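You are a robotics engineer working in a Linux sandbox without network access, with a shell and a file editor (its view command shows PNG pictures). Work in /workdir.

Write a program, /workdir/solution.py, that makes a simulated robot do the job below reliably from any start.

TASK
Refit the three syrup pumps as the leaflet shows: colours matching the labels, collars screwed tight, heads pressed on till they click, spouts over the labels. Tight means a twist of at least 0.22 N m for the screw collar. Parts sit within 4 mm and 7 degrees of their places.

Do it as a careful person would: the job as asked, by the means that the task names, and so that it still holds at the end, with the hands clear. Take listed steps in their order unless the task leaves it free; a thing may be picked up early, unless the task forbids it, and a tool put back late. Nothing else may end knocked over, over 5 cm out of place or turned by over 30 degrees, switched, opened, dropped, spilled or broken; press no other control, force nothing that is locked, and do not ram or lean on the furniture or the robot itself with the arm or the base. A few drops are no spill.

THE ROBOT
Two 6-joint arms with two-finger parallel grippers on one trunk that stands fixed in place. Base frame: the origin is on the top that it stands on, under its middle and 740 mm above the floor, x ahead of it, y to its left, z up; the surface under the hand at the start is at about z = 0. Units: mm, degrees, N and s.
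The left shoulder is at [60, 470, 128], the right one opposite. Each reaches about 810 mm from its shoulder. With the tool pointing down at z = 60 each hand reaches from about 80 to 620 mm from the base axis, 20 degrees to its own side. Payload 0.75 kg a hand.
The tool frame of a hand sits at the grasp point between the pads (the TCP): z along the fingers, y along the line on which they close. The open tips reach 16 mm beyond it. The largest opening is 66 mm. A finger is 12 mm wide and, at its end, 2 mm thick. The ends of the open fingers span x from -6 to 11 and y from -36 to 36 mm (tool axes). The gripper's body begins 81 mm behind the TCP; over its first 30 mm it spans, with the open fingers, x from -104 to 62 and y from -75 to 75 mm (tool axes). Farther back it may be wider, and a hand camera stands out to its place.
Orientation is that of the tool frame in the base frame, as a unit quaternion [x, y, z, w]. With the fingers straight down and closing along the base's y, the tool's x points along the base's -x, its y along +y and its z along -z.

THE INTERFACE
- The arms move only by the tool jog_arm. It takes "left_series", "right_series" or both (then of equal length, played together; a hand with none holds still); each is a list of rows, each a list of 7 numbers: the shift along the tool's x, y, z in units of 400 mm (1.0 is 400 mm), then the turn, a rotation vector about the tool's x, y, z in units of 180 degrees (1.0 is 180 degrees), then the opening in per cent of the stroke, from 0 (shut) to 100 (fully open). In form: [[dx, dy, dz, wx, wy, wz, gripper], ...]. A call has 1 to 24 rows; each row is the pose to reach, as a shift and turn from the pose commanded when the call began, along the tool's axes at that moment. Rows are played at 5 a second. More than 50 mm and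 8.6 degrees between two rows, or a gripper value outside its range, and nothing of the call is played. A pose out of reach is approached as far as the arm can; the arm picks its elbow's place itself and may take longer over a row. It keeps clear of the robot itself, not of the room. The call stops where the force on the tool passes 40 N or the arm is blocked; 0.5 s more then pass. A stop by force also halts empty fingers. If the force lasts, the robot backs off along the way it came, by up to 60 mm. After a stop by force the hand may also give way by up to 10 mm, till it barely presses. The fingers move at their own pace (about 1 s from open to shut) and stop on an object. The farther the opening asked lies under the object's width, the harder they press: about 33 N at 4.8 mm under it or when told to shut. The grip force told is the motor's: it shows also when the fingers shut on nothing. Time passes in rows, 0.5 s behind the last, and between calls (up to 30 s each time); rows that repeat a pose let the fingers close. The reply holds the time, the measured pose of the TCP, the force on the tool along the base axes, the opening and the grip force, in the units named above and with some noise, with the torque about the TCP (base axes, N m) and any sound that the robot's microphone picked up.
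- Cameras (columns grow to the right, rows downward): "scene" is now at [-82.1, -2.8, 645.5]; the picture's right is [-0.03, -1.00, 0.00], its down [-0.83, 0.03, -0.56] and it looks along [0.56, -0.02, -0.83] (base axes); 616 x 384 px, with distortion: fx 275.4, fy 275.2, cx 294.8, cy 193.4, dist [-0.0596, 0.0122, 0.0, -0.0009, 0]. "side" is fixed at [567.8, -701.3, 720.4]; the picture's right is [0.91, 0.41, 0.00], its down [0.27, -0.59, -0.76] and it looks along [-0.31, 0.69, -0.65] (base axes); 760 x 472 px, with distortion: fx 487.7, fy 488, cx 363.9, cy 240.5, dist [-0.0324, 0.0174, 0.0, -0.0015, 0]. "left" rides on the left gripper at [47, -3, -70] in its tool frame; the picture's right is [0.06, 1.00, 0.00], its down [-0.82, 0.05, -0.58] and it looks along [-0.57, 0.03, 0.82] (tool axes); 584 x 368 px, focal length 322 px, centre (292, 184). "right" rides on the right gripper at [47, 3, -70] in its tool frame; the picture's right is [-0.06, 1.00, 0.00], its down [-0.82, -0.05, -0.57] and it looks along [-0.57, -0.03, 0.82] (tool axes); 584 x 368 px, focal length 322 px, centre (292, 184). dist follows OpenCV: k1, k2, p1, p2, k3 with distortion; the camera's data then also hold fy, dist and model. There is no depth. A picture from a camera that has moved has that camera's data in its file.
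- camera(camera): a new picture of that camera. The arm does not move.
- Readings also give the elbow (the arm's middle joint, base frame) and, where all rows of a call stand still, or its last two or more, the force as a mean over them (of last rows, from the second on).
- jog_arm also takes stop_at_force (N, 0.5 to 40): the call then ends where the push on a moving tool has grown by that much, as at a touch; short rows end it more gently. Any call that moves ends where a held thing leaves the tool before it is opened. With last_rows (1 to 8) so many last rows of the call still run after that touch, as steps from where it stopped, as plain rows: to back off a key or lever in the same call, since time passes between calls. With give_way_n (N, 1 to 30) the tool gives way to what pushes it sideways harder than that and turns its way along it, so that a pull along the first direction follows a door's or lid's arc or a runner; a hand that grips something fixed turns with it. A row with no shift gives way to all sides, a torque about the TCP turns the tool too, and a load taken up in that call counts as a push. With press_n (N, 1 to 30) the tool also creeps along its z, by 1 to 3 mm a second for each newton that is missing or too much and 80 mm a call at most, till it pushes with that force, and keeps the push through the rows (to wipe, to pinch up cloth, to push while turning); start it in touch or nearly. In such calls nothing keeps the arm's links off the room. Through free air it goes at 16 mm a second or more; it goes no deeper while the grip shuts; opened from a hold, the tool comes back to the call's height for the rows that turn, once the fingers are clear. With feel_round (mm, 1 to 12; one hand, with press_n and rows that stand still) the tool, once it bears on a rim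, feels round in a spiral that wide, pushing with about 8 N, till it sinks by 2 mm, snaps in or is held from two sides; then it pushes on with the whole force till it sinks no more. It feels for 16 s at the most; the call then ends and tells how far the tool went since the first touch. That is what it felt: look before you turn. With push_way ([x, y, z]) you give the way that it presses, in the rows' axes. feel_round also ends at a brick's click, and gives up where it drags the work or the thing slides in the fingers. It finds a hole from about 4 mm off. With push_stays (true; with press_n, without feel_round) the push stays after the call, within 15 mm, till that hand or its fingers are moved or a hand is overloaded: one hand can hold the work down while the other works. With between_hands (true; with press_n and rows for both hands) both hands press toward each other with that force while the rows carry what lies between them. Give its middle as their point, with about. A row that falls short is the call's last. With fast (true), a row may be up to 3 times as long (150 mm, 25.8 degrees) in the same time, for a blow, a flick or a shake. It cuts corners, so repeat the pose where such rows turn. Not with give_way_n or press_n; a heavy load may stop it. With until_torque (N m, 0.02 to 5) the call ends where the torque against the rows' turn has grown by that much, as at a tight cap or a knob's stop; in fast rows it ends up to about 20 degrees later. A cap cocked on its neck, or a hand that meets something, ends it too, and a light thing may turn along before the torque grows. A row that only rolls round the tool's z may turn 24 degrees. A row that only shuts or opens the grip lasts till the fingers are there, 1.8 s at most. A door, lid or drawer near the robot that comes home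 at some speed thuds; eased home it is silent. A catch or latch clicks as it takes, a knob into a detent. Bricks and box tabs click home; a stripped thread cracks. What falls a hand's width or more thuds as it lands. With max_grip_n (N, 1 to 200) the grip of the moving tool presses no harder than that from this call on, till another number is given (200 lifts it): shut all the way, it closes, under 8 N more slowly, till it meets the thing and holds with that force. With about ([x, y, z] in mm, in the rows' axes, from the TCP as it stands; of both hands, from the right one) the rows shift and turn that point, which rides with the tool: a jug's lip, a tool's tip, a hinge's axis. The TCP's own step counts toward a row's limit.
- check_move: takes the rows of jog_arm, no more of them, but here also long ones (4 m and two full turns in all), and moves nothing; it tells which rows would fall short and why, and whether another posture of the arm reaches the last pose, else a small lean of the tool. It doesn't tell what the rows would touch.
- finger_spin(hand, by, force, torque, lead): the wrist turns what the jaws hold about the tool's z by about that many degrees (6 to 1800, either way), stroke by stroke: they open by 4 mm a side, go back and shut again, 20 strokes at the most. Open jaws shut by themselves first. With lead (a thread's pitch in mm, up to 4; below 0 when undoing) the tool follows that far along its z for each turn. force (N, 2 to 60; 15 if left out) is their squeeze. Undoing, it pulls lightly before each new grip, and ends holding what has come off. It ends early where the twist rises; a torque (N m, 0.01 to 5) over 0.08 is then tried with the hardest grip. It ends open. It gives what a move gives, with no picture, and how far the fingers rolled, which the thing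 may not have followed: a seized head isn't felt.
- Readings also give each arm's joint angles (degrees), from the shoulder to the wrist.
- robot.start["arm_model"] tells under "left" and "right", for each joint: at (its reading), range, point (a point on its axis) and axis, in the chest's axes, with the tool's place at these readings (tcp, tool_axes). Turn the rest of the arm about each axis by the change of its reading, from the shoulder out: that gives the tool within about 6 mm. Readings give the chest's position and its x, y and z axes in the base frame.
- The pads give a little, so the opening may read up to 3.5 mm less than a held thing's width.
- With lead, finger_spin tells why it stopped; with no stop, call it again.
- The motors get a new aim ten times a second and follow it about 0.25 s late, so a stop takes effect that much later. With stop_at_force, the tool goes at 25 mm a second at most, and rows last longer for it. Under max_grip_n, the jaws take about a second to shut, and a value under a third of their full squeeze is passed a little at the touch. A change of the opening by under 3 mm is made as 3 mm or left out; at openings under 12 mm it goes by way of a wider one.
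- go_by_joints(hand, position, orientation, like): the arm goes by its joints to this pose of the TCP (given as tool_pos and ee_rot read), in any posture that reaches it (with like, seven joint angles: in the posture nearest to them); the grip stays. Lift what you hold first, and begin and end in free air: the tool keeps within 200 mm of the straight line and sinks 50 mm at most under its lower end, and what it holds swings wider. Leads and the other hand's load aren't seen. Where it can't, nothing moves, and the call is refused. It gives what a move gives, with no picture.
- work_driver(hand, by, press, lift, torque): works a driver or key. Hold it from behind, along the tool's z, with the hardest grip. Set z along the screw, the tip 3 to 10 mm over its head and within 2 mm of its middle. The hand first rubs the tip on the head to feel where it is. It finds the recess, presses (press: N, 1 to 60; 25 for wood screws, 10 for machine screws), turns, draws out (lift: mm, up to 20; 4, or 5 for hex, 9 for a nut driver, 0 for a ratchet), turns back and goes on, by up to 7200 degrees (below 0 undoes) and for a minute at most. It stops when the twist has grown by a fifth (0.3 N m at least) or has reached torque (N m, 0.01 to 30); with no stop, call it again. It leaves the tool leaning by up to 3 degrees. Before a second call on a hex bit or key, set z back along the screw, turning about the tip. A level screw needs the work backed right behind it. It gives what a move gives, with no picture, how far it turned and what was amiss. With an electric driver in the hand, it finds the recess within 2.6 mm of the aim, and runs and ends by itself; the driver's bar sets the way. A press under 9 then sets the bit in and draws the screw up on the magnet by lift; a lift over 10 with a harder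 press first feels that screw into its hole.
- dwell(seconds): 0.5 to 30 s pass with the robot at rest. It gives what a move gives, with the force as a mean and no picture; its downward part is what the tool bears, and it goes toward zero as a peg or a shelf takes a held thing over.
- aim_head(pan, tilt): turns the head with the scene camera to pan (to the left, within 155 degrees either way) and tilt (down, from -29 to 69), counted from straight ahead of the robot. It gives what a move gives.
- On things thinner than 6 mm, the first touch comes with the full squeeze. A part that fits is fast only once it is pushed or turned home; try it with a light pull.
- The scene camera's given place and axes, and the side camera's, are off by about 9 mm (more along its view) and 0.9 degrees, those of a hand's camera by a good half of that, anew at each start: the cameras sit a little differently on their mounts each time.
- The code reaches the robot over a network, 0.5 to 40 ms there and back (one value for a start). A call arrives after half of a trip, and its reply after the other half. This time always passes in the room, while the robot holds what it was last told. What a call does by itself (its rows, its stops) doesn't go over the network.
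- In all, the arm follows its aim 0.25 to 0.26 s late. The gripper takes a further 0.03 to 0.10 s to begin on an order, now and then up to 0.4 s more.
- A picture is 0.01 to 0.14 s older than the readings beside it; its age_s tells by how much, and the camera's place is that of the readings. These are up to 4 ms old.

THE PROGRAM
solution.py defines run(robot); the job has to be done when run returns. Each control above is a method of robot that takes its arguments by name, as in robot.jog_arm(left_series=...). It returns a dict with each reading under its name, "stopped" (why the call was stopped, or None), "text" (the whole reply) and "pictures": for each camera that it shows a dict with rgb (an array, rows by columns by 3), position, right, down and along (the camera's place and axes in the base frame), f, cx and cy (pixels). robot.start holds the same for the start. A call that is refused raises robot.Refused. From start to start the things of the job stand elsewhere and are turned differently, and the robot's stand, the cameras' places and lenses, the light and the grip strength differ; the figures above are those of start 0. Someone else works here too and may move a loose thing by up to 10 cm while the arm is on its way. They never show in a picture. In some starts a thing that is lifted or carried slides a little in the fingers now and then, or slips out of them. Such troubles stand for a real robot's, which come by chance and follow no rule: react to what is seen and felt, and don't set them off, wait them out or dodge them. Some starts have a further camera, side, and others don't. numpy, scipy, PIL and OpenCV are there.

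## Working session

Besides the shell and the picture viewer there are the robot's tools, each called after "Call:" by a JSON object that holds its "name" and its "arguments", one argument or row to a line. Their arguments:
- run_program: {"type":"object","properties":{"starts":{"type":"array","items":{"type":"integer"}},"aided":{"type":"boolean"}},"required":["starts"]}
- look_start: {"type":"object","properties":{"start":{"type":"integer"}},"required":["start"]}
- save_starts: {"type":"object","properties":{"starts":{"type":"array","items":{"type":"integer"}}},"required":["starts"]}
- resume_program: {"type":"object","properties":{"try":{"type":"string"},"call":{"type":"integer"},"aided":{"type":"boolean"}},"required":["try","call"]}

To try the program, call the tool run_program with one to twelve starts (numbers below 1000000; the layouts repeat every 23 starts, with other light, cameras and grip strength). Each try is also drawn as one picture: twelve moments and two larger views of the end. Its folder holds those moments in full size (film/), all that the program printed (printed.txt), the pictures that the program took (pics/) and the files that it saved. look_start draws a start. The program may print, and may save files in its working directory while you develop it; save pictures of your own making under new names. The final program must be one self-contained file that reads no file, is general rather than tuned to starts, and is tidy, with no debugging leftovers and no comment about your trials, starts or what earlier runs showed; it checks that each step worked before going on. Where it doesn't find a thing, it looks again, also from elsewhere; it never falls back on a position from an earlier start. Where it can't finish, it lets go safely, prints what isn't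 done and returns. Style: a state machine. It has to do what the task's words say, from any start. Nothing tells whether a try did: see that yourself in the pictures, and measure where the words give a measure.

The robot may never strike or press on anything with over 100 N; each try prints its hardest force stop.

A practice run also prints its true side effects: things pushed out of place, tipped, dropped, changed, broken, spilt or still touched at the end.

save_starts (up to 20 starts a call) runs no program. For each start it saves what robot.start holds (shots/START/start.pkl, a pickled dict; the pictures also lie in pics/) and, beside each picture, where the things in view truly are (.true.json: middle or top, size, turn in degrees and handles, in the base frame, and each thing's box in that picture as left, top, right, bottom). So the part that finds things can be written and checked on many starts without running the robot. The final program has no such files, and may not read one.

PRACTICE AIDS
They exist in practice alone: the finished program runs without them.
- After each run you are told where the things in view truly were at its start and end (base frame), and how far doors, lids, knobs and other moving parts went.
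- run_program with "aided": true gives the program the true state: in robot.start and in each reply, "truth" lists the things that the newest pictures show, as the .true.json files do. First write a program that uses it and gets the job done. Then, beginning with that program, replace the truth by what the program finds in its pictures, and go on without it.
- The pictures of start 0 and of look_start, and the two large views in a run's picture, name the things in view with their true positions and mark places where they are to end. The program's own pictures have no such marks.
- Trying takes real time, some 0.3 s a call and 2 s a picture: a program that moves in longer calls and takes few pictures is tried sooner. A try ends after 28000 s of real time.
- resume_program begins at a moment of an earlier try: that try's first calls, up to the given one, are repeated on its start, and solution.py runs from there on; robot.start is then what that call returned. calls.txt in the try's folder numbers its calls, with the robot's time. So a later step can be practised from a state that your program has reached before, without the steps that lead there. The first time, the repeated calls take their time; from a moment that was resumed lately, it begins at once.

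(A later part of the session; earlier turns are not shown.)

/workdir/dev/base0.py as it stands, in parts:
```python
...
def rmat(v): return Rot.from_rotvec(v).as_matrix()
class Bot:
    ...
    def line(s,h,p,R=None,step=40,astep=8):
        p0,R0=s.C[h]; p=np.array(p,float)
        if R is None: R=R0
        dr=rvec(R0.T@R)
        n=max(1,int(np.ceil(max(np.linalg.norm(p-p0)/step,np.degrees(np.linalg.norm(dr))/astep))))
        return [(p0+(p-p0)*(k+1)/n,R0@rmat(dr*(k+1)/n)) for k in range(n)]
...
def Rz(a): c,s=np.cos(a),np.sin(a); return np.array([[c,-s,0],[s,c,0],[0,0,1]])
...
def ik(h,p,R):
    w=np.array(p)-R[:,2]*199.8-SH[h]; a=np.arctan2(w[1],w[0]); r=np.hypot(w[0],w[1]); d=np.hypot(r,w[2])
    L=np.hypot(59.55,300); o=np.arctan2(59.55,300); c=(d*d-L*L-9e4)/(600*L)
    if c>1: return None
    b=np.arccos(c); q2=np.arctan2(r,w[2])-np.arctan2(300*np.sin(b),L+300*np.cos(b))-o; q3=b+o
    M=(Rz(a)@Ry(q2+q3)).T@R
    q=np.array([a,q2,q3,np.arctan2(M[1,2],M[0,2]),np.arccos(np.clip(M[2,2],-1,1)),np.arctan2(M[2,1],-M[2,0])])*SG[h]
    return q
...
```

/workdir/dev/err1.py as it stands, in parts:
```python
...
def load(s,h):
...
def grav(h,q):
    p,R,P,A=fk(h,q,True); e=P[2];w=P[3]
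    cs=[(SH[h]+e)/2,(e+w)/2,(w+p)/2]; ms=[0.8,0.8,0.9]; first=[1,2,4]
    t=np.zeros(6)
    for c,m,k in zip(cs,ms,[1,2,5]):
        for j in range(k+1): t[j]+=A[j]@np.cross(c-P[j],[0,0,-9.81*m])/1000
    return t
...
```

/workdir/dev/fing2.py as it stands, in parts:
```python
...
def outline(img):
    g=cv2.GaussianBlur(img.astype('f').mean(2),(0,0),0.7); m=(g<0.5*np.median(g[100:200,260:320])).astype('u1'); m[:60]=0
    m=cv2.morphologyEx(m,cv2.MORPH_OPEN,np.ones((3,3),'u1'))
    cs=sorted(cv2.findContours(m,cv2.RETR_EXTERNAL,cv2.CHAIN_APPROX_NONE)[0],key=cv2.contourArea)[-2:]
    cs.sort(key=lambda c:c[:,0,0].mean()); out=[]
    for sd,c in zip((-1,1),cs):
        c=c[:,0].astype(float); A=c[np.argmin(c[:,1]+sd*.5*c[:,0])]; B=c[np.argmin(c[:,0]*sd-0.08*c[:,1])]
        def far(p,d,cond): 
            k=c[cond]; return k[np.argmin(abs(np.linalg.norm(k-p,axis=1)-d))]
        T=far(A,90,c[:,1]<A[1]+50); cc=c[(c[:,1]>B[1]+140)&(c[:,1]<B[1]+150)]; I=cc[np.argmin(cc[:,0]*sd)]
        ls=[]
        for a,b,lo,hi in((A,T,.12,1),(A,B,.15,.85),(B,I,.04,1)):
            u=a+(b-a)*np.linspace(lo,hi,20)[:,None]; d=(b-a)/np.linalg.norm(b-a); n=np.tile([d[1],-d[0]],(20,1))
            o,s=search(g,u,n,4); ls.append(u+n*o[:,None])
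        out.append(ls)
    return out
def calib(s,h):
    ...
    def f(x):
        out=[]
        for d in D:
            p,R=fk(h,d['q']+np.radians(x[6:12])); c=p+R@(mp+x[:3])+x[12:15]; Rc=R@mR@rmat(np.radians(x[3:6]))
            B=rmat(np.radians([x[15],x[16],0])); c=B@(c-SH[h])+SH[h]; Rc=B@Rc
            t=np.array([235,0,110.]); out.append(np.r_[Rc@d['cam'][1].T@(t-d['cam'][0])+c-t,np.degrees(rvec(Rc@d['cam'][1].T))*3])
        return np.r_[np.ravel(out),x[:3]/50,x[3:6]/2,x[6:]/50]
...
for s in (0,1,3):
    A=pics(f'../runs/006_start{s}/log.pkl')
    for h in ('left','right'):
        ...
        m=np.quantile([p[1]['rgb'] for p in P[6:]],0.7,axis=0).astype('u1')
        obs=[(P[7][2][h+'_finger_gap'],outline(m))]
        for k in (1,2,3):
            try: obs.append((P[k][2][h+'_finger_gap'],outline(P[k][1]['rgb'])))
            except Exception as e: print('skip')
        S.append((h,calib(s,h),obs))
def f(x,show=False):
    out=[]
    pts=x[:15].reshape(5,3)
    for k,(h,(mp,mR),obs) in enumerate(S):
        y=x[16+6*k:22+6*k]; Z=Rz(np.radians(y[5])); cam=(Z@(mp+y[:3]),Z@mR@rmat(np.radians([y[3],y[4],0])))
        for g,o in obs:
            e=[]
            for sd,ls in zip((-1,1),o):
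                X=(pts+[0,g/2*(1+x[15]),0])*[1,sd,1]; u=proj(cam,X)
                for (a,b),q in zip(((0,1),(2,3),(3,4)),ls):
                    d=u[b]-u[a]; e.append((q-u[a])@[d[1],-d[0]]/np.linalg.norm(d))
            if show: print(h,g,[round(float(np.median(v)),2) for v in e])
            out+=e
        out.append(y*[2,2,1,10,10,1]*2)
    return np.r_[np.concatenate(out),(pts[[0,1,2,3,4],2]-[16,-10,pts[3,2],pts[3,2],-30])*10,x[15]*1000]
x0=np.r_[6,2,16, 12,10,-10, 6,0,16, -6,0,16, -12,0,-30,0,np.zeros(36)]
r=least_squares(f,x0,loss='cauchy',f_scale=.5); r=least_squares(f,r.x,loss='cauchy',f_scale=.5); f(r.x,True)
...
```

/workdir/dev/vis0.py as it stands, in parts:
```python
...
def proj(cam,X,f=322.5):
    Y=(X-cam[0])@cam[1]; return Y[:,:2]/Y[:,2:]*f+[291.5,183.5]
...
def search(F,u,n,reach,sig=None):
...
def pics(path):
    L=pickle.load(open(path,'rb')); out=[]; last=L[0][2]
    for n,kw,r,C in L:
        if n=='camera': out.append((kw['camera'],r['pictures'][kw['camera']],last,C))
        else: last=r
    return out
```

```bash
cd /workdir/dev; python3 - <<'E'
import re
s=open('fing2.py').read()
s=s.replace("g[100:200,260:320]","g[20:60,200:380]").replace("print('skip')","print('skip',repr(e))")
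s=s.replace("m[:60]=0","m[:80]=0; m[:,:40]=0; m[:,-40:]=0; m[320:]=0")
s=s.replace("pts=x[:15].reshape(5,3)","pts=x[:18].reshape(6,3)").replace("x[16+6*k:22+6*k]","x[19+6*k:25+6*k]").replace("x[15]","x[18]").replace("(3,4))","(4,5))")
s=s.replace("(pts[[0,1,2,3,4],2]-[16,-10,pts[3,2],pts[3,2],-30])*10","(pts[[0,1,4,5],2]-[16,-10,16,-30])*100,(pts[[2,3],0]-[6,-4])*100")
s=s.replace("x0=np.r_[6,2,16, 12,10,-10, 6,0,16, -6,0,16, -12,0,-30,0,","x0=np.r_[6,2,16, 12,10,-10, 6,0,16, -4,0,16,-6,0,16, -12,0,-30,0,")
s=s.replace("print(r.x[:15].reshape(5,3),r.x[18]); print(r.x[16:].reshape(6,6))","print(r.x[:18].reshape(6,3),r.x[18]); print(r.x[19:].reshape(6,6))")
open('fing2.py','w').write(s)
E
python3 fing2.py
```

```text
skip ValueError('attempt to get argmin of an empty sequence')
skip ValueError('attempt to get argmin of an empty sequence')
skip ValueError('attempt to get argmin of an empty sequence')Traceback (most recent call last):
  File "/workdir/dev/fing2.py", line 39, in <module>
    S.append((h,calib(s,h),obs))
                ~~~~~^^^^^
  File "/workdir/dev/fing2.py", line 27, in calib
    x=least_squares(f,np.zeros(17),loss='soft_l1').x
      ~~~~~~~~~~~~~^^^^^^^^^^^^^^^^^^^^^^^^^^^^^^^
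    return func(*args, **kwargs)
    vector_fun = VectorFunction(
        fun_wrapped,
    ...<6 lines>...
        workers=workers
    )
    self._update_fun()
    ~~~~~~~~~~~~~~~~^^
    self.f = self.fun_wrapped(xp_copy(self.x))
             ~~~~~~~~~~~~~~~~^^^^^^^^^^^^^^^^^
    return np.atleast_1d(self.fun(x))
                         ~~~~~~~~^^^
    return self.f(x, *self.args, **self.kwargs)
           ~~~~~~^^^^^^^^^^^^^^^^^^^^^^^^^^^^^^
  File "/workdir/dev/fing2.py", line 24, in f
    B=rmat(np.radians([x[18],x[16],0])); c=B@(c-SH[h])+SH[h]; Rc=B@Rc
                       ~^^^^
IndexError: index 18 is out of bounds for axis 0 with size 17
```

```bash
cd /workdir/dev; cat > fing3.py <<'E'
exec(open('fing2.py').read().split('S=[]')[0].replace("x[18],x[16]","x[15],x[16]"))
S=[]
for s in (0,1,3):
    A=pics(f'../runs/006_start{s}/log.pkl')
    for h in ('left','right'):
        P=[a for a in A if a[0]==h]
        m=np.quantile([p[1]['rgb'] for p in P[6:]],0.7,axis=0).astype('u1')
        S.append((h,calib(s,h),[(P[7][2][h+'_finger_gap'],m)]+[(P[k][2][h+'_finger_gap'],P[k][1]['rgb']) for k in (1,2,3)]))
x=np.r_[7.76,3,16, 12.96,14.34,-10, 6,1,17, -3.2,1.06,18.37,-2.5,1,20, -20.41,5.73,-30,0,np.zeros(36)]
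x[6:9]=[6.5,1,17]; x[9:12]=[-2,1,18.3]; x[12:15]=[-4,1.3,16]
def cams(x,k):
    mp,mR=S[k][1]; y=x[19+6*k:25+6*k]; Z=Rz(np.radians(y[5])); return (Z@(mp+y[:3]),Z@mR@rmat(np.radians([y[3],y[4],0])))
def lines(x,k,g):
    for sd in(-1,1):
        u=proj(cams(x,k),(x[:18].reshape(6,3)+[0,g/2*(1+x[18]),0])*[1,sd,1])
        for a in(0,2,4): yield u[a],u[a+1]
for reach in (6,4,2):
    O=[]
    for k,(h,_,obs) in enumerate(S):
        for g,im in obs:
            G=cv2.GaussianBlur(im.astype('f').mean(2),(0,0),0.7); q=[]
            for a,b in lines(x,k,g):
                u=a+(b-a)*np.linspace(0.05,.9,20)[:,None]; d=(b-a)/np.linalg.norm(b-a); n=np.tile([d[1],-d[0]],(20,1))
                o,s=search(G,u,n,reach); q.append((u+n*o[:,None])[s>8])
            O.append((k,g,q))
    def f(x,show=False):
        out=[]; pts=x[:18].reshape(6,3)
        for k,g,q in O:
            e=[(p-a)@[(b-a)[1],-(b-a)[0]]/np.linalg.norm(b-a) for (a,b),p in zip(lines(x,k,g),q)]
            if show: print(k,g,[round(float(np.median(v)),2) for v in e if len(v)])
            out+=e
        return np.r_[np.concatenate(out),(x[19:].reshape(6,6)*[2,2,1,10,10,1]*2).ravel(),(pts[[0,1,4,5],2]-[16,-10,16,-30])*100,(pts[[2,3],0]-[6.5,-2])*100,x[18]*1000]
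    x=least_squares(f,x,loss='cauchy',f_scale=.5).x
f(x,True)
print(x[:18].reshape(6,3),x[18]); print(x[19:].reshape(6,6))
E
python3 fing3.py
```

```text
0 65.5 [-0.06, -0.07, 0.07, -0.07, 0.12, 0.18]
0 50.0 [-0.06, 0.03, 0.24, -0.14, -0.05, -0.03]
0 33.0 [-0.25, -0.01, 0.06, -0.16, -0.04, -0.03]
0 17.0 [-0.27, 0.0, -0.01, -0.24, -0.16, 0.06]
1 65.9 [-0.02, -0.12, -0.22, 0.05, 0.01, -0.03]
1 50.0 [0.1, 0.04, 0.03, 0.03, -0.08, -0.15]
1 33.0 [0.21, 0.05, -0.05, 0.18, -0.03, -0.13]
1 17.0 [0.34, 0.04, -0.03, 0.19, 0.29, -0.03]
2 66.0 [0.0, 0.05, 0.27, -0.04, 0.06, 0.01]
2 49.9 [-0.13, -0.21, -0.05, -0.05, 0.02, 0.05]
2 33.0 [-0.15, -0.05, 0.08, -0.21, -0.07, -0.09]
2 16.9 [-0.31, -0.11, -0.12, -0.07, 0.13, 0.15]
3 66.0 [0.13, 0.23, -0.2, -0.05, -0.21, -0.16]
3 49.9 [0.26, 0.02, -0.35, 0.12, -0.01, 0.15]
3 33.0 [0.25, 0.06, -0.32, 0.08, 0.16, -0.01]
3 16.9 [0.15, -0.23, -0.62, 0.26, 0.49, 0.3]
4 65.8 [-0.03, -0.14, 0.08, 0.01, 0.1, 0.14]
4 49.9 [-0.41, 0.12, -0.02, 0.05, 0.04, 0.16]
4 33.1 [-0.25, 0.02, 0.22, -0.19, -0.31, -0.18]
4 17.1 [-0.12, 0.35, 0.23, -0.34, -0.34, -0.15]
5 66.1 [0.03, 0.04, -0.07, -0.0, -0.13, -0.2]
5 49.9 [0.02, -0.23, -0.37, 0.2, 0.27, 0.13]
5 33.1 [0.35, 0.12, -0.0, 0.12, -0.03, -0.17]
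5 17.1 [0.43, 0.08, 0.02, 0.15, 0.09, -0.11]
[[  8.2    1.06  16.  ]
 [ 13.25  12.79 -10.  ]
 [  6.5   -0.07  15.25]
 [ -2.    -0.11  15.22]
 [ -1.31  -0.17  16.  ]
 [-18.3    4.53 -30.  ]] 2.391213748423741e-05
[[-0.03 -0.23 -0.52 -0.01  0.13 -0.37]
 [ 0.28 -0.27  0.09  0.   -0.09  0.05]
 [ 0.1  -0.07 -0.58 -0.    0.14  0.31]
 [-0.43  0.27  0.6   0.01 -0.01  0.11]
 [-0.01  0.06 -0.92 -0.01  0.12 -0.24]
 [-0.4   0.05  0.09  0.01 -0.12  0.13]]
```

```bash
cd /workdir/dev; cat > fric.py <<'E'
from err1 import *
for s in (0,1,3):
    A=pics(f'../runs/006_start{s}/log.pkl')
    for h in ('left','right'):
        P=[a for a in A if a[0]==h][5:]
        Q=np.array([ik(h,np.array(a[2][h+'_tool_pos']),Rot.from_quat(a[2][h+'_ee_rot']).as_matrix()) for a in P])
        C=[a[3][h] for a in P]; QC=np.array([ik(h,*c) for c in C]); d=np.degrees(np.diff(QC,axis=0)); T=np.array([grav(h,q) for q in Q])[1:]
        def f(x):
            E=rmat(np.radians(x[:3])); qc=np.array([ik(h,E@(c[0]-[300,0,300])+[300,0,300]+x[3:6],E@c[1]) for c in C])
            e=np.degrees(qc-Q)[1:]-x[6:12]*np.sign(d)-x[12:18]*T
            return np.r_[np.where(abs(d)>2,e,0).ravel(),x*0.01]
        r=least_squares(f,np.zeros(18),loss='soft_l1',f_scale=.2); print(s,h,r.x[:6],'w',r.x[6:12],'g',r.x[12:],'sd',r.fun[:-18].reshape(-1,6).std(0))
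print(T.mean(0),T.std(0))
E
python3 fric.py
```

```text
0 left [-0.21 -0.73  0.    0.07 -0.2   4.6 ] w [0.28 0.62 0.46 0.02 0.12 0.32] g [ 0.   -0.1  -0.11 -0.58 -0.39  0.  ] sd [0.1  0.18 0.3  0.11 0.22 0.18]
0 right [-0.44 -0.58  0.03  0.17  1.03 -0.71] w [0.2  0.62 0.45 0.09 0.07 0.39] g [-0.   -0.08 -0.13 -0.35 -0.58  0.  ] sd [0.11 0.17 0.29 0.14 0.2  0.18]
1 left [-1.19 -0.91  0.02 -0.04 -0.12 12.41] w [0.16 0.66 0.58 0.14 0.13 0.27] g [ 0.   -0.13 -0.26 -0.91 -0.55  0.  ] sd [0.16 0.26 0.44 0.17 0.24 0.24]
1 right [ 1.26 -0.68  0.04 -0.82 -2.64 11.72] w [0.3  0.63 0.33 0.08 0.06 0.44] g [ 0.   -0.17 -0.12 -0.73 -0.47  0.  ] sd [0.15 0.4  0.81 0.15 0.44 0.18]
3 left [-1.06 -0.77  0.02 -0.12  0.18 10.64] w [0.23 0.63 0.43 0.12 0.07 0.29] g [-0.   -0.14 -0.19 -0.84 -0.54  0.  ] sd [0.09 0.16 0.19 0.12 0.18 0.15]
3 right [ 1.13 -0.91  0.1  -1.58 -2.76 11.57] w [0.26 0.65 0.44 0.11 0.09 0.34] g [ 0.   -0.17 -0.11 -0.52  0.02  0.  ] sd [0.1  0.2  0.31 0.1  0.22 0.16]
[ 0.    6.48  3.84 -0.05  0.06  0.  ] [0.   1.25 0.16 0.17 0.13 0.  ]
```

```bash
mkdir -p /workdir/src; cd /workdir
cat > src/10_kin.py <<'E'
import itertools

import cv2
import numpy as np
from scipy.optimize import least_squares
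from scipy.spatial.transform import Rotation

rad, deg, norm = np.radians, np.degrees, np.linalg.norm
UP = np.array([0.0, 0.0, 1.0])


# ---------------------------------------------------------------- geometry and kinematics

def rot_z(a):
    c, s = np.cos(a), np.sin(a)
    return np.array([[c, -s, 0], [s, c, 0], [0, 0, 1]])


def rot_y(a):
    c, s = np.cos(a), np.sin(a)
    return np.array([[c, 0, s], [0, 1, 0], [-s, 0, c]])


def rot_of(vector):
    return cv2.Rodrigues(np.array(vector, float))[0]


def vec_of(matrix):
    return Rotation.from_matrix(matrix).as_rotvec()


def unit(v):
    return v / np.maximum(norm(v, axis=-1, keepdims=True), 1e-9)


def wrap(angle):
    return (angle + np.pi) % (2 * np.pi) - np.pi


def tool_down(yaw, tilt=0.0):
    """Tool axes with the camera facing along yaw and the fingers leaning that way by tilt."""
    return rot_z(yaw) @ rot_y(np.pi - tilt)


UPPER_ARM = np.array([59.55, 0.0, 300.0])
FOREARM = 300.0
HAND = 199.8
JOINTS = [0, 1, 3, 4, 5, 6]


class Kinematics:
    """Closed-form model of one arm, with the wrist bent the usual way."""

    def __init__(self, start, side):
        model = start["arm_model"][side]
        self.shoulder = np.array(model["point"][1]) + np.round(start["chest position"])
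        mirror = np.sign(model["axis"][0][2])
        self.signs = np.array([mirror, 1, 1, mirror, 1, mirror])
        self.limits = rad(np.array(model["range"])[JOINTS])
        self.limits[2, 0] = np.arctan2(UPPER_ARM[0], UPPER_ARM[2])
        self.limits[4, 0] = rad(12)

    def frames(self, q):
        """TCP, tool axes, and a point on each joint's axis with that axis."""
        q = q * self.signs
        r1 = rot_z(q[0])
        r2 = r1 @ rot_y(q[1])
        r3 = r2 @ rot_y(q[2])
        r4 = r3 @ rot_z(q[3])
        tool = r4 @ rot_y(q[4]) @ rot_z(q[5])
        elbow = self.shoulder + r2 @ UPPER_ARM
        wrist = elbow + r3[:, 2] * FOREARM
        points = np.array([self.shoulder, self.shoulder, elbow, wrist, wrist, wrist])
        axes = np.array([UP, r1[:, 1], r1[:, 1], r3[:, 2], r4[:, 1], tool[:, 2]])
        return wrist + tool[:, 2] * HAND, tool, points, axes * self.signs[:, None]

    def forward(self, q):
        return self.frames(q)[:2]

    def jacobian(self, q, point=np.zeros(3)):
        tcp, tool, points, axes = self.frames(q)
        return np.vstack([np.cross(axes, tcp + tool @ point - points).T, axes.T])

    def inverse(self, tcp, tool):
        wrist = tcp - tool[:, 2] * HAND - self.shoulder
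        upper, crook = norm(UPPER_ARM), np.arctan2(UPPER_ARM[0], UPPER_ARM[2])
        cosine = (wrist @ wrist - upper ** 2 - FOREARM ** 2) / (2 * upper * FOREARM)
        if abs(cosine) > 1:
            return None
        bend = np.arccos(cosine)
        swing = np.arctan2(wrist[1], wrist[0])
        lift = (np.arctan2(norm(wrist[:2]), wrist[2]) - crook
                - np.arctan2(FOREARM * np.sin(bend), upper + FOREARM * cosine))
        m = (rot_z(swing) @ rot_y(lift + bend + crook)).T @ tool
        return self.signs * [swing, lift, bend + crook, np.arctan2(m[1, 2], m[0, 2]),
                             np.arccos(np.clip(m[2, 2], -1, 1)), np.arctan2(m[2, 1], -m[2, 0])]

    def margin(self, q):
        return min((q - self.limits[:, 0]).min(), (self.limits[:, 1] - q).min())


E
cat > src/20_arm.py <<'E'
# ---------------------------------------------------------------- moving one arm

FRICTION = rad([0.23, 0.60, 0.45, 0.10, 0.12, 0.33])    # how far each joint trails its command
SAG = rad([0.0, 0.8, 0.6, 0.0, 0.0, 0.0])
SCATTER = rad([0.10, 0.12, 0.15, 0.04, 0.04, 0.10])     # how exactly a joint stops once it has moved
STROKE = 66.0


class Setback(Exception):
    """A step did not work out."""


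class Arm:
    """One arm. Poses are true poses: the readings, corrected by what calibration has found."""

    def __init__(self, robot, side):
        self.robot, self.side = robot, side
        self.kin = Kinematics(robot.start, side)
        self.offsets = np.zeros(6)
        self.lead = np.zeros(6)
        self.opening = STROKE
        self.read(robot.start)

    def read(self, reply):
        self.reply = reply
        coarse = rad(np.array(reply[self.side + "_joint angles"])[JOINTS])
        jac = self.kin.jacobian(coarse)[:3]
        miss = np.array(reply[self.side + "_tool_pos"]) - self.kin.forward(coarse)[0]
        self.joints = coarse + np.linalg.solve(jac.T @ jac + np.eye(6) * 4e4, jac.T @ miss)
        self.gap = reply[self.side + "_finger_gap"]
        self.force = np.array(reply[self.side + "_wrist_force"])

    def pose(self):
        return self.kin.forward(self.joints + self.offsets)

    def solve(self, tcp, tool):
        q = self.kin.inverse(tcp, tool)
        if q is None or self.kin.margin(q - self.offsets) < rad(1.5):
            return None
        return q - self.offsets

    def play(self, path, loaded=False, **options):
        """One call through a list of joint vectors, each joint led by its friction."""
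        origin, axes = self.kin.forward(self.joints + self.lead - SAG)
        rows, last, lead = [], self.joints, self.lead
        for q in path:
            lead = np.where(abs(q - last) > rad(0.01), FRICTION * np.sign(q - last), lead)
            tcp, tool = self.kin.forward(q + lead - SAG)
            rows.append([*(axes.T @ (tcp - origin) / 400), *(vec_of(axes.T @ tool) / np.pi),
                         100 * self.opening / STROKE])
            last = q
        before = self.joints
        self.read(self.robot.jog_arm(**{self.side + "_series": np.array(rows).tolist()}, **options))
        if self.reply["stopped"]:
            self.lead = np.zeros(6)
        elif loaded:
            self.lead = last + lead - self.joints
        else:
            self.lead = np.where(abs(self.joints - before) > rad(3), lead,
                                 np.clip(last + lead - self.joints, -FRICTION, FRICTION))
        return self.reply["stopped"]

    def spaced(self, corners, step=38.0):
        """The joint-space path through the corners, cut into rows of a permitted length."""
        path = []
        for a, b in zip([self.joints] + corners[:-1], corners):
            jacs = [self.kin.jacobian(a + (b - a) * s) @ (b - a) for s in (0, 0.25, 0.5, 0.75, 1)]
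            count = int(max(max(norm(j[:3]) / step, norm(j[3:]) / rad(7)) for j in jacs)) + 1
            path += [a + (b - a) * (k + 1) / count for k in range(count)]
        return path

    def follow(self, corners, step=38.0, **options):
        path = self.spaced(corners, step)
        for k in range(0, len(path), 23):
            part = path[k:k + 23]
            stopped = self.play(part + part[-1:], **options)
            if stopped:
                raise Setback(f"the {self.side} arm was {stopped}")

    def correction(self, place, tool, point, height_matters):
        """Joint step that brings a point of the tool to its place, sparing the sticky big joints."""
        tcp, now = self.pose()
        weights = np.array([1 / 0.25, 1 / 0.25, height_matters, 1 / rad(0.6), 1 / rad(0.6), 1 / rad(1.0)])
        miss = np.r_[place - tcp - now @ point, vec_of(tool @ now.T)] * weights
        jac = self.kin.jacobian(self.joints + self.offsets, point) * weights[:, None]
        best = (miss @ miss, np.zeros(6))
        for moved in itertools.product([False, True], repeat=6):
            part = jac * moved
            step = np.linalg.solve(part.T @ part + np.eye(6), part.T @ miss)
            cost = np.sum((miss - part @ step) ** 2) + 0.5 * np.sum((part * SCATTER) ** 2)
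            if cost < best[0]:
                best = (cost, step)
        return best[1]

    def settle(self, place, tool, point=np.zeros(3), height_matters=1.0, tries=10):
        for _ in range(tries):
            step = self.correction(place, tool, point, height_matters)
            if not step.any():
                break
            self.follow([self.joints + step])


E
cat > build.sh <<'E'
#!/bin/bash
cd /workdir; cat src/*.py "$@" > solution.py; python3 -m py_compile solution.py && rm -rf __pycache__
E
chmod +x build.sh
cat > dev/logger.py <<'E'
import pickle, time
np.set_printoptions(precision=2,suppress=True,linewidth=200)
class Logged:
    def __init__(s,r):
        s.r=r; s.start=r.start; s.Refused=r.Refused; s.log=[('start',{},r.start)]; s.t0=time.time()
    def __getattr__(s,n):
        def f(**kw):
            rep=getattr(s.r,n)(**kw); s.log.append((n,kw,rep)); return rep
        return f
    def save(s):
        pickle.dump(s.log,open('log.pkl','wb')); print('calls',len(s.log)-1,'real %.0f'%(time.time()-s.t0))
E
cat > dev/t1.py <<'E'
def run(robot):
    robot=Logged(robot); out=open('out.txt','w'); rng=np.random.default_rng(0)
    try:
        b=Arm(robot,'right'); b.follow([b.solve(np.array([300,-400,300.]),tool_down(0))])
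        a=Arm(robot,'left')
        for k in range(12):
            P,yaw,tilt=[([235,90,190],-60,0),([235,0,190],-60,10),([235,-90,190],-70,25),([190,280,130],-60,0)][k%4]
            P=np.array(P,float)+rng.normal(0,3,3); R=tool_down(rad(yaw+rng.normal()*20),rad(tilt))
            a.follow([a.solve(P+[0,0,20],R),a.solve(P,R)]); print('move',k,a.pose()[0]-P,deg(vec_of(a.pose()[1]@R.T)),file=out)
            for i in range(10):
                s=a.correction(P,R,np.zeros(3),1.0)
                if not s.any(): break
                q=a.joints; a.follow([a.joints+s]); print('   ',deg(s),deg(a.joints-q),a.pose()[0]-P,file=out)
            E=[]
            for i in range(8):
                P=P-[0,0,4]; s=a.correction(P,R,np.zeros(3),1.0); a.follow([a.joints+s],step=5); E.append(a.pose()[0]-P)
            print('  desc',np.array(E).T.round(1).tolist(),file=out)
    finally: robot.save()
E
./build.sh dev/logger.py dev/t1.py
```

```text
(no output)
```

Call:
{"name": "run_program", "arguments": {
  "starts": [1]
}}

```text
start 1: the program ran to its end; ended at 233 s after 229 calls; force stops 0; side effects: none; picture: runs/007_start1/film.png
truly, at the start (base frame, mm): pump barrel middle [408.0, 223.0, 66.0], turned -71.0 degrees; pump spring middle [289.0, 372.0, 33.0], turned -91.0 degrees; orange plunger middle [228.0, 313.0, 31.0], turned -91.0 degrees; pump barrel middle [428.0, 166.0, 66.0], turned -71.0 degrees; pump spring middle [288.0, 312.0, 33.0], turned -91.0 degrees; green plunger middle [227.0, 253.0, 31.0], turned -91.0 degrees; pump barrel middle [447.0, 109.0, 66.0], turned -71.0 degrees; pump spring middle [287.0, 252.0, 33.0], turned -91.0 degrees; pink plunger middle [229.0, 373.0, 31.0], turned -91.0 degrees; screw collar middle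 [199.0, -225.0, 18.0], turned 81.0 degrees; orange pump head middle [417.0, -317.0, 12.0], turned -91.0 degrees; screw collar middle [80.0, -196.0, 18.0], turned 122.0 degrees; green pump head middle [356.0, -83.0, 12.0], turned -72.0 degrees; screw collar middle [90.0, -320.0, 18.0], turned 103.0 degrees; pink pump head middle [336.0, -252.0, 12.0], turned -44.0 degrees; drying stand middle [428.0, 166.0, 50.0], turned -71.0 degrees
truly, at the end (base frame, mm): pump barrel middle [408.0, 223.0, 66.0], turned -71.0 degrees; pump spring middle [289.0, 372.0, 33.0], turned -91.0 degrees; orange plunger middle [228.0, 313.0, 31.0], turned -91.0 degrees; pump barrel middle [428.0, 166.0, 66.0], turned -71.0 degrees; pump spring middle [288.0, 312.0, 33.0], turned -91.0 degrees; green plunger middle [227.0, 253.0, 31.0], turned -91.0 degrees; pump barrel middle [447.0, 109.0, 66.0], turned -71.0 degrees; pump spring middle [287.0, 252.0, 33.0], turned -91.0 degrees; pink plunger middle [229.0, 373.0, 31.0], turned -91.0 degrees; screw collar middle [199.0, -225.0, 18.0], turned 81.0 degrees; orange pump head middle [417.0, -317.0, 12.0], turned -91.0 degrees; screw collar middle [80.0, -196.0, 18.0], turned 122.0 degrees; green pump head middle [356.0, -83.0, 12.0], turned -72.0 degrees; screw collar middle [90.0, -320.0, 18.0], turned 103.0 degrees; pink pump head middle [336.0, -252.0, 12.0], turned -44.0 degrees; peg board middle [258.0, 312.0, 13.0], turned -91.0 degrees
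calls 229 real 57
```

```bash
cd /workdir; d=$(ls -d runs/* | tail -1); cat $d/out.txt | head -90
```

```text
move 0 [-0.17  1.01 -0.38] [0.4  0.19 0.09]
    [ 0.    0.    0.    0.08 -0.28 -0.1 ] [ 0.06  0.04  0.22 -0.02 -0.6   0.  ] [ 0.06 -0.31 -1.82]
    [ 0.   -0.25  0.    0.    0.    0.  ] [ 0.07  0.   -0.    0.23  0.1  -0.4 ] [-1.24 -0.56 -1.82]
    [ 0.   -0.24  0.   -0.39 -0.08  0.44] [-0.   -0.08 -0.02 -0.4  -0.13  0.5 ] [ 0.22 -0.37 -1.1 ]
    [ 0.   -0.14  0.    0.    0.08  0.  ] [-0.   -0.27  0.04 -0.   -0.18  0.  ] [ 0.33 -0.52  0.66]
    [0.   0.1  0.   0.   0.21 0.  ] [ 0.03 -0.    0.1   0.07  0.    0.  ] [-0.27 -0.37  0.15]
    [ 0.    0.    0.   -0.11  0.07  0.  ] [-0.   -0.02  0.11 -0.1   0.02  0.  ] [-0.14  0.26 -0.27]
    [ 0.    0.    0.    0.   -0.08  0.  ] [ 0.    0.08 -0.01  0.    0.    0.  ] [-0.13  0.15 -0.8 ]
    [ 0.    0.    0.    0.   -0.05  0.  ] [ 0.01 -0.    0.    0.    0.    0.  ] [-0.21  0.14 -0.8 ]
    [ 0.    0.    0.   -0.03 -0.06  0.  ] [-0.    0.02  0.17 -0.   -0.33  0.  ] [ 0.04 -0.35 -1.79]
    [ 0.   -0.21  0.   -0.03  0.04  0.  ] [ 0.   -0.52  0.13 -0.1  -0.07  0.  ] [-0.01  0.54  1.38]
  desc [[-0.3, -0.3, -0.5, 0.1, -0.0, -1.1, -0.8, 0.7], [0.7, 0.1, 1.4, -0.4, 0.4, 1.0, 0.1, -0.1], [1.6, -0.5, -3.2, 0.5, -1.2, -3.3, 0.8, 0.1]]
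move 1 [-1.32  3.21  2.95] [-0.36  0.05 -0.3 ]
    [ 0.    0.43  0.   -0.08 -0.84  0.15] [ 0.02  1.48  0.08 -0.19 -0.91  0.  ] [ 0.49 -0.94 -9.88]
    [ 0.   -1.1   0.    0.05  0.    0.19] [-0.01  0.01 -0.17  0.1   0.22  0.2 ] [ 0.2  -0.89 -9.15]
    [ 0.   -1.01  0.    0.    0.    0.  ] [-0.03 -1.09 -0.02  0.09 -0.23  0.  ] [ 0.03 -0.62  0.56]
    [ 0.    0.    0.   -0.05  0.19 -0.09] [-0.   -0.05  0.03 -0.1  -0.   -0.1 ] [ 0.32 -0.39  0.83]
    [0.   0.11 0.   0.05 0.18 0.  ] [ 0.03 -0.03  0.23  0.01  0.24 -0.1 ] [-0.49  1.01 -0.39]
    [ 0.    0.    0.   -0.05 -0.31  0.17] [ 0.01  0.19 -0.04 -0.4  -0.03  0.5 ] [ 0.89  1.   -1.71]
    [ 0.   -0.16  0.    0.33 -0.23 -0.32] [-0.03 -0.01  0.01  0.49 -0.59 -0.2 ] [ 0.16 -1.35 -1.52]
    [ 0.   -0.16  0.   -0.08  0.35 -0.16] [ 0.01 -0.05 -0.   -0.1   0.43 -0.1 ] [-0.09  0.17 -1.28]
    [ 0.   -0.1   0.    0.   -0.08  0.  ] [-0.01 -0.27 -0.03 -0.01 -0.34 -0.1 ] [ 0.34 -0.7   1.45]
    [0.   0.18 0.   0.03 0.3  0.  ] [ 0.01 -0.01  0.02  0.01  0.12 -0.1 ] [ 0.08 -0.27  1.34]
  desc [[-0.9, -0.5, -0.0, 0.8, 0.7, 0.2, -0.2, 0.1], [1.0, -0.2, -2.2, -1.2, -0.4, 0.2, 1.0, -1.2], [0.2, 0.6, 2.1, 1.6, 0.1, -2.2, -5.6, 1.3]]
move 2 [-2.82  2.58  3.78] [-0.1   0.03  0.5 ]
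    [ 0.    0.51  0.   -0.62 -0.85  0.13] [ 0.01  1.02  0.35 -0.8  -0.85  0.  ] [ 0.23  0.67 -7.71]
    [ 0.   -0.68  0.    0.13 -0.37  0.16] [-0.01 -0.01  0.03  0.2  -0.47  0.  ] [ 0.06 -0.84 -7.11]
    [ 0.   -0.68  0.   -0.04  0.07  0.14] [-0.01 -0.38 -0.01 -0.01 -0.07  0.  ] [ 0.18 -0.68 -3.09]
    [ 0.   -0.3   0.    0.    0.14  0.1 ] [ 0.03 -0.26  0.01 -0.09  0.39  0.  ] [-0.2   0.79 -1.05]
    [ 0.    0.    0.    0.   -0.25  0.2 ] [-0.03 -0.05 -0.02 -0.31 -0.14  0.5 ] [ 1.12  0.73 -0.11]
    [ 0.    0.    0.    0.41 -0.11 -0.41] [-0.   -0.16 -0.02  0.4  -0.19 -0.1 ] [ 0.03 -0.12  1.93]
    [ 0.    0.19  0.    0.    0.11 -0.29] [ 0.02 -0.01  0.03  0.21  0.34 -0.8 ] [-1.1   0.76  1.32]
    [ 0.    0.19  0.   -0.26 -0.25  0.57] [ 0.02  0.02 -0.03 -0.19 -0.03  0.2 ] [-0.62  0.69  1.43]
    [ 0.    0.19  0.   -0.12 -0.19  0.43] [-0.01 -0.    0.02 -0.1  -0.38  0.3 ] [ 0.09 -0.29  1.93]
    [0.   0.18 0.   0.   0.17 0.11] [ 0.01  0.12  0.    0.   -0.11  0.2 ] [ 0.09 -0.76  0.85]
  desc [[0.2, 0.3, 0.3, -1.5, -0.8, 0.9, -0.4, 0.3], [1.7, 0.8, -0.5, -0.7, 0.4, 0.4, 1.7, 0.6], [-3.7, -1.6, 0.9, -5.2, -0.8, 1.2, 0.2, -2.8]]
move 3 [-1.4  -2.7   2.05] [-0.51 -0.55 -0.22]
    [-0.66  0.48  0.    0.    0.44 -0.43] [-0.97  0.62  0.02  0.22  0.5  -0.6 ] [ 0.26  0.55 -0.5 ]
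    [ 0.   -0.15  0.    0.15 -0.09 -0.28] [-0.1  -0.67  0.19  0.4  -0.13 -0.7 ] [-0.8   0.53  1.2 ]
    [ 0.    0.33  0.   -0.12 -0.25  0.27] [-0.23  0.39 -0.02  0.08  0.1   0.  ] [-0.39  1.09 -0.24]
    [ 0.    0.    0.    0.08 -0.32  0.  ] [ 0.    0.09 -0.03  0.   -0.52  0.  ] [ 0.69 -0.56 -0.46]
    [ 0.   -0.11  0.    0.07  0.24  0.  ] [-0.   -0.61  0.05 -0.    0.64  0.2 ] [-0.65  1.52  1.71]
    [ 0.    0.46  0.    0.08 -0.46 -0.25] [-0.02  0.01  0.02 -0.01 -0.8  -0.3 ] [ 0.91 -0.62  1.56]
    [0.   0.42 0.   0.12 0.3  0.  ] [-0.07  0.5  -0.01  0.42  0.59 -0.5 ] [-1.12  0.44 -0.35]
    [ 0.    0.    0.   -0.22 -0.28  0.43] [-0.13  0.1  -0.01 -0.02 -0.2   0.1 ] [-0.2   0.11 -0.66]
    [ 0.69 -0.16  0.   -0.87 -0.07  1.12] [ 0.15 -0.59  0.06 -0.76 -0.07  1.1 ] [1.37 1.21 1.37]
    [ 0.    0.38  0.    0.54 -0.07 -0.76] [ 0.04  0.41 -0.01  0.53 -0.11 -1.5 ] [ 0.04 -0.19 -0.2 ]
  desc [[0.1, 0.4, -0.3, -0.5, 0.2, 0.6, 0.3, -0.7], [-0.0, -0.0, 0.8, 0.6, 0.0, -0.9, -0.7, 0.7], [0.5, -0.9, -0.6, 1.0, -0.3, 0.4, 2.0, -0.5]]
move 4 [-0.68 -0.62 -4.59] [0.17 0.18 0.16]
    [ 0.   -0.6   0.   -0.25 -0.09 -0.14] [-0.02 -0.53  0.04 -0.11 -0.01 -0.6 ] [-0.51  0.2  -0.88]
    [ 0.    0.    0.   -0.11 -0.11  0.45] [-0.01 -0.03  0.01 -0.31  0.02  0.  ] [ 0.5   0.81 -0.72]
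    [ 0.    0.    0.    0.23 -0.15  0.42] [ 0.04  0.02  0.    0.22 -0.21  0.3 ] [-0.16 -0.32 -0.89]
    [ 0.    0.    0.   -0.08  0.07  0.18] [-0.02 -0.04  0.05 -0.11 -0.02  0.5 ] [ 0.28  0.03 -0.86]
    [ 0.    0.    0.    0.08  0.03 -0.35] [ 0.02 -0.02  0.02  0.01  0.03  0.  ] [ 0.04  0.16 -0.87]
    [ 0.    0.    0.    0.03 -0.03 -0.33] [-0.02 -0.02 -0.01  0.09  0.11 -0.6 ] [-0.27  0.42 -0.7 ]
    [ 0.    0.    0.    0.   -0.14  0.25] [ 0.09 -0.03  0.   -0.   -0.24  0.2 ] [-0.54 -0.56 -0.5 ]
    [ 0.    0.    0.   -0.2   0.09  0.16] [ 0.01 -0.    0.01 -0.19  0.01  0.4 ] [-0.02 -0.28 -0.5 ]
    [ 0.    0.    0.   -0.03  0.08 -0.23] [ 0.05 -0.01  0.   -0.28  0.61 -0.1 ] [-0.33  1.93 -0.42]
    [ 0.    0.    0.    0.15 -0.54 -0.09] [-0.01 -0.01  0.01  0.09 -0.79 -0.2 ] [ 0.57 -0.62 -0.42]
  desc [[0.1, -0.4, -0.1, -0.7, -0.4, -0.2, 0.7, -0.1], [0.1, -0.2, -0.8, 1.3, 0.5, -0.1, 0.4, -0.4], [1.4, -0.3, -0.6, 0.7, -1.4, -1.8, -1.7, -3.3]]
move 5 [-1.08  0.96  4.75] [-0.64 -0.41  0.04]
    [ 0.    0.58  0.   -0.2  -0.17  0.1 ] [-0.02  0.99  0.7  -0.11 -1.    0.  ] [ 0.09 -0.76 -7.26]
    [ 0.   -0.8   0.   -0.04  0.    0.  ] [-0.01  0.06  0.   -0.2   0.22  0.  ] [ 0.6   0.16 -7.91]
    [ 0.   -0.86  0.    0.18 -0.2   0.  ] [ 0.02 -0.66 -0.02  0.31  0.06  0.  ] [-0.82  0.5  -2.17]
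    [ 0.   -0.19  0.   -0.18 -0.26  0.  ] [-0.03 -0.26 -0.01 -0.21 -0.38  0.  ] [ 0.47 -0.19  0.46]
    [0.   0.   0.   0.12 0.11 0.  ] [ 0.03 -0.09  0.01  0.21  0.11  0.  ] [-0.59 -0.01  1.07]
    [ 0.    0.16  0.   -0.16  0.    0.  ] [ 0.03 -0.01  0.01 -0.29  0.32  0.  ] [-0.23  1.34  0.96]
    [ 0.    0.17  0.    0.07 -0.32  0.08] [-0.    0.   -0.03 -0.    0.08  0.  ] [-0.26  1.51  1.05]
    [ 0.    0.19  0.    0.07 -0.37  0.07] [-0.02  0.04 -0.08  0.09 -0.6   0.  ] [ 0.4  -0.78  1.51]
    [0.   0.18 0.   0.04 0.32 0.  ] [ 0.02  0.2  -0.01  0.21 -0.01  0.  ] [-0.29 -1.34 -0.19]
    [ 0.    0.    0.   -0.2   0.35  0.08] [ 0.04  0.17 -0.   -0.33  0.72  0.4 ] [-0.25  1.08 -2.03]
  desc [[0.2, -0.6, -0.4, 0.6, -0.1, -0.5, -0.4, 0.1], [-0.5, -0.0, -0.5, 0.9, -0.4, 0.6, -0.6, 0.1], [-0.8, -0.1, -1.1, -0.8, -0.9, 0.4, 0.2, -3.9]]
move 6 [1.42 1.26 1.17] [-0.08 -0.38 -0.13]
    [ 0.    0.17  0.    0.55 -0.16  0.  ] [ 0.02  0.19  0.42  0.37 -0.58 -0.1 ] [ 0.46  0.05 -2.53]
    [ 0.   -0.22  0.    0.14  0.    0.12] [-0.04  0.03 -0.02  0.32  0.47  0.3 ] [-0.71  1.1  -3.21]
    [ 0.   -0.24  0.   -0.06 -0.47 -0.29] [-0.   -0.05  0.02 -0.3  -0.31  0.  ] [ 0.58  0.64 -2.55]
    [ 0.   -0.2   0.    0.24 -0.18 -0.31] [ 0.01 -0.03 -0.17  0.1   0.04 -0.3 ] [ 0.33  0.19 -1.17]
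    [ 0.   -0.09  0.    0.12 -0.05  0.  ] [-0.02 -0.4   0.1   0.09 -0.6   0.  ] [ 0.8  -0.92  3.13]
    [0.   0.26 0.   0.1  0.45 0.  ] [ 0.03 -0.09  0.27  0.41  0.06 -0.3 ] [-1.11 -0.47  2.34]
    [ 0.    0.21  0.   -0.38  0.1   0.33] [-0.    0.01  0.13 -0.2   0.12  0.3 ] [-0.78  0.46  1.06]
    [ 0.    0.14  0.   -0.17 -0.16  0.  ] [ 0.01  0.05 -0.01 -0.1   0.01  0.  ] [-0.55  0.49  0.6 ]
    [ 0.    0.1   0.   -0.1  -0.16  0.  ] [-0.    0.3   0.01 -0.    0.01  0.  ] [-0.44  0.26 -2.59]
    [ 0.   -0.21  0.   -0.09 -0.18  0.  ] [-0.04  0.02 -0.11 -0.31  0.08  0.3 ] [ 0.89  0.63 -2.28]
  desc [[0.9, -0.6, -0.2, 0.1, 0.6, 0.6, -0.3, -0.4], [0.1, -0.7, -0.1, 1.3, 0.5, -0.7, 0.8, 0.7], [1.2, 1.9, -1.3, -3.7, -1.2, -4.0, -1.9, 1.3]]
move 7 [-1.07  1.4   0.23] [-0.34 -0.02  0.56]
    [ 0.    0.17  0.   -0.03 -0.5  -0.55] [-0.01  0.17  0.05 -0.01 -0.61 -0.7 ] [ 0.08 -0.1  -0.66]
    [0.   0.   0.   0.   0.04 0.12] [-0.09  0.01  0.03  0.01  0.41 -0.2 ] [-0.57  1.39 -0.84]
    [ 0.    0.    0.    0.09 -0.41  0.2 ] [ 0.01  0.02  0.01  0.01 -0.61  0.2 ] [ 0.54 -0.36 -0.97]
    [ 0.   -0.12  0.    0.07  0.18  0.  ] [-0.02 -0.71 -0.01  0.28  0.2   0.  ] [-0.51 -0.3   1.91]
    [ 0.    0.6   0.   -0.19  0.    0.  ] [ 0.03  0.44  0.04 -0.17  0.19  0.  ] [-0.65  0.68 -0.07]
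```

```bash
cd /workdir; cat > dev/t2.py <<'E'
def raw(a,qc,dq,hold=1):
    o,ax=a.kin.forward(qc); t,R=a.kin.forward(qc+dq)
    row=[*(ax.T@(t-o)/400),*(vec_of(ax.T@R)/np.pi),100]
    a.read(a.robot.jog_arm(**{a.side+'_series':np.array([row]*(1+hold)).tolist()})); return qc+dq
def run(robot):
    robot=Logged(robot); D=[]
    try:
        b=Arm(robot,'right'); b.follow([b.solve(np.array([300,-400,300.]),tool_down(0))])
        a=Arm(robot,'left'); R=tool_down(rad(-60),rad(10)); P=np.array([235,0,190.])
        a.follow([a.solve(P+[0,0,20],R),a.solve(P,R)]); qc=a.joints+a.lead-SAG
        for k in range(15): qc=raw(a,qc,np.zeros(6)); D.append((qc,a.joints))
        for j in range(6):
            st=[.1,.2,.2,.1,.1,.12][j]
            for s in [1]*10+[-1]*20+[1]*20+[-1]*10:
                qc=raw(a,qc,np.eye(6)[j]*rad(st*s)); D.append((qc,a.joints))
        pickle.dump(D,open('D.pkl','wb'))
    finally: robot.save()
E
./build.sh dev/logger.py dev/t2.py
cat > dev/plot.py <<'E'
import numpy as np, cv2
def plot(series, out, w=1500, h=170):
    M=np.full((h*len(series),w,3),255,'u1')
    for k,(name,ys) in enumerate(series):
        lo=min(np.min(y) for y in ys); hi=max(np.max(y) for y in ys)+1e-9
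        for y,c in zip(ys,[(200,0,0),(0,0,220),(0,150,0),(0,0,0),(200,0,200)]):
            p=np.c_[np.linspace(60,w-5,len(y)),k*h+h-8-(np.array(y)-lo)/(hi-lo)*(h-16)].astype(np.int32)
            cv2.polylines(M,[p],False,c,1,cv2.LINE_AA)
        cv2.putText(M,'%s %.2f..%.2f'%(name,lo,hi),(2,k*h+14),0,.45,(0,0,0),1); cv2.line(M,(0,k*h),(w,k*h),(180,180,180))
    cv2.imwrite(out,M)
E
```

```text
(no output)
```

Call:
{"name": "run_program", "arguments": {
  "starts": [1]
}}

```text
start 1: the program ran to its end; ended at 350 s after 377 calls; force stops 0; side effects: none; picture: runs/008_start1/film.png
truly, at the start (base frame, mm): pump barrel middle [408.0, 223.0, 66.0], turned -71.0 degrees; pump spring middle [289.0, 372.0, 33.0], turned -91.0 degrees; orange plunger middle [228.0, 313.0, 31.0], turned -91.0 degrees; pump barrel middle [428.0, 166.0, 66.0], turned -71.0 degrees; pump spring middle [288.0, 312.0, 33.0], turned -91.0 degrees; green plunger middle [227.0, 253.0, 31.0], turned -91.0 degrees; pump barrel middle [447.0, 109.0, 66.0], turned -71.0 degrees; pump spring middle [287.0, 252.0, 33.0], turned -91.0 degrees; pink plunger middle [229.0, 373.0, 31.0], turned -91.0 degrees; screw collar middle [199.0, -225.0, 18.0], turned 81.0 degrees; orange pump head middle [417.0, -317.0, 12.0], turned -91.0 degrees; screw collar middle [80.0, -196.0, 18.0], turned 122.0 degrees; green pump head middle [356.0, -83.0, 12.0], turned -72.0 degrees; screw collar middle [90.0, -320.0, 18.0], turned 103.0 degrees; pink pump head middle [336.0, -252.0, 12.0], turned -44.0 degrees; drying stand middle [428.0, 166.0, 50.0], turned -71.0 degrees
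truly, at the end (base frame, mm): pump barrel middle [408.0, 223.0, 66.0], turned -71.0 degrees; pump spring middle [289.0, 372.0, 33.0], turned -91.0 degrees; orange plunger middle [228.0, 313.0, 31.0], turned -91.0 degrees; pump barrel middle [428.0, 166.0, 66.0], turned -71.0 degrees; pump spring middle [288.0, 312.0, 33.0], turned -91.0 degrees; green plunger middle [227.0, 253.0, 31.0], turned -91.0 degrees; pump barrel middle [447.0, 109.0, 66.0], turned -71.0 degrees; pump spring middle [287.0, 252.0, 33.0], turned -91.0 degrees; pink plunger middle [229.0, 373.0, 31.0], turned -91.0 degrees; screw collar middle [199.0, -225.0, 18.0], turned 81.0 degrees; orange pump head middle [417.0, -317.0, 12.0], turned -91.0 degrees; screw collar middle [80.0, -196.0, 18.0], turned 122.0 degrees; green pump head middle [356.0, -83.0, 12.0], turned -72.0 degrees; screw collar middle [90.0, -320.0, 18.0], turned 103.0 degrees; pink pump head middle [336.0, -252.0, 12.0], turned -44.0 degrees; syrup station middle [235.0, 0.0, 59.0], turned -90.0 degrees
calls 377 real 87
```

```bash
cd /workdir; d=$(ls -d runs/* | tail -1); cd dev; python3 -c "
from plot import *
import pickle
D=np.degrees(np.array(pickle.load(open('../$d/D.pkl','rb'))))
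plot([('j%d'%(j+1),[D[:,0,j]-D[0,0,j],D[:,1,j]-D[0,1,j]]) for j in range(6)],'m1.png')"
```

```text
(no output)
```

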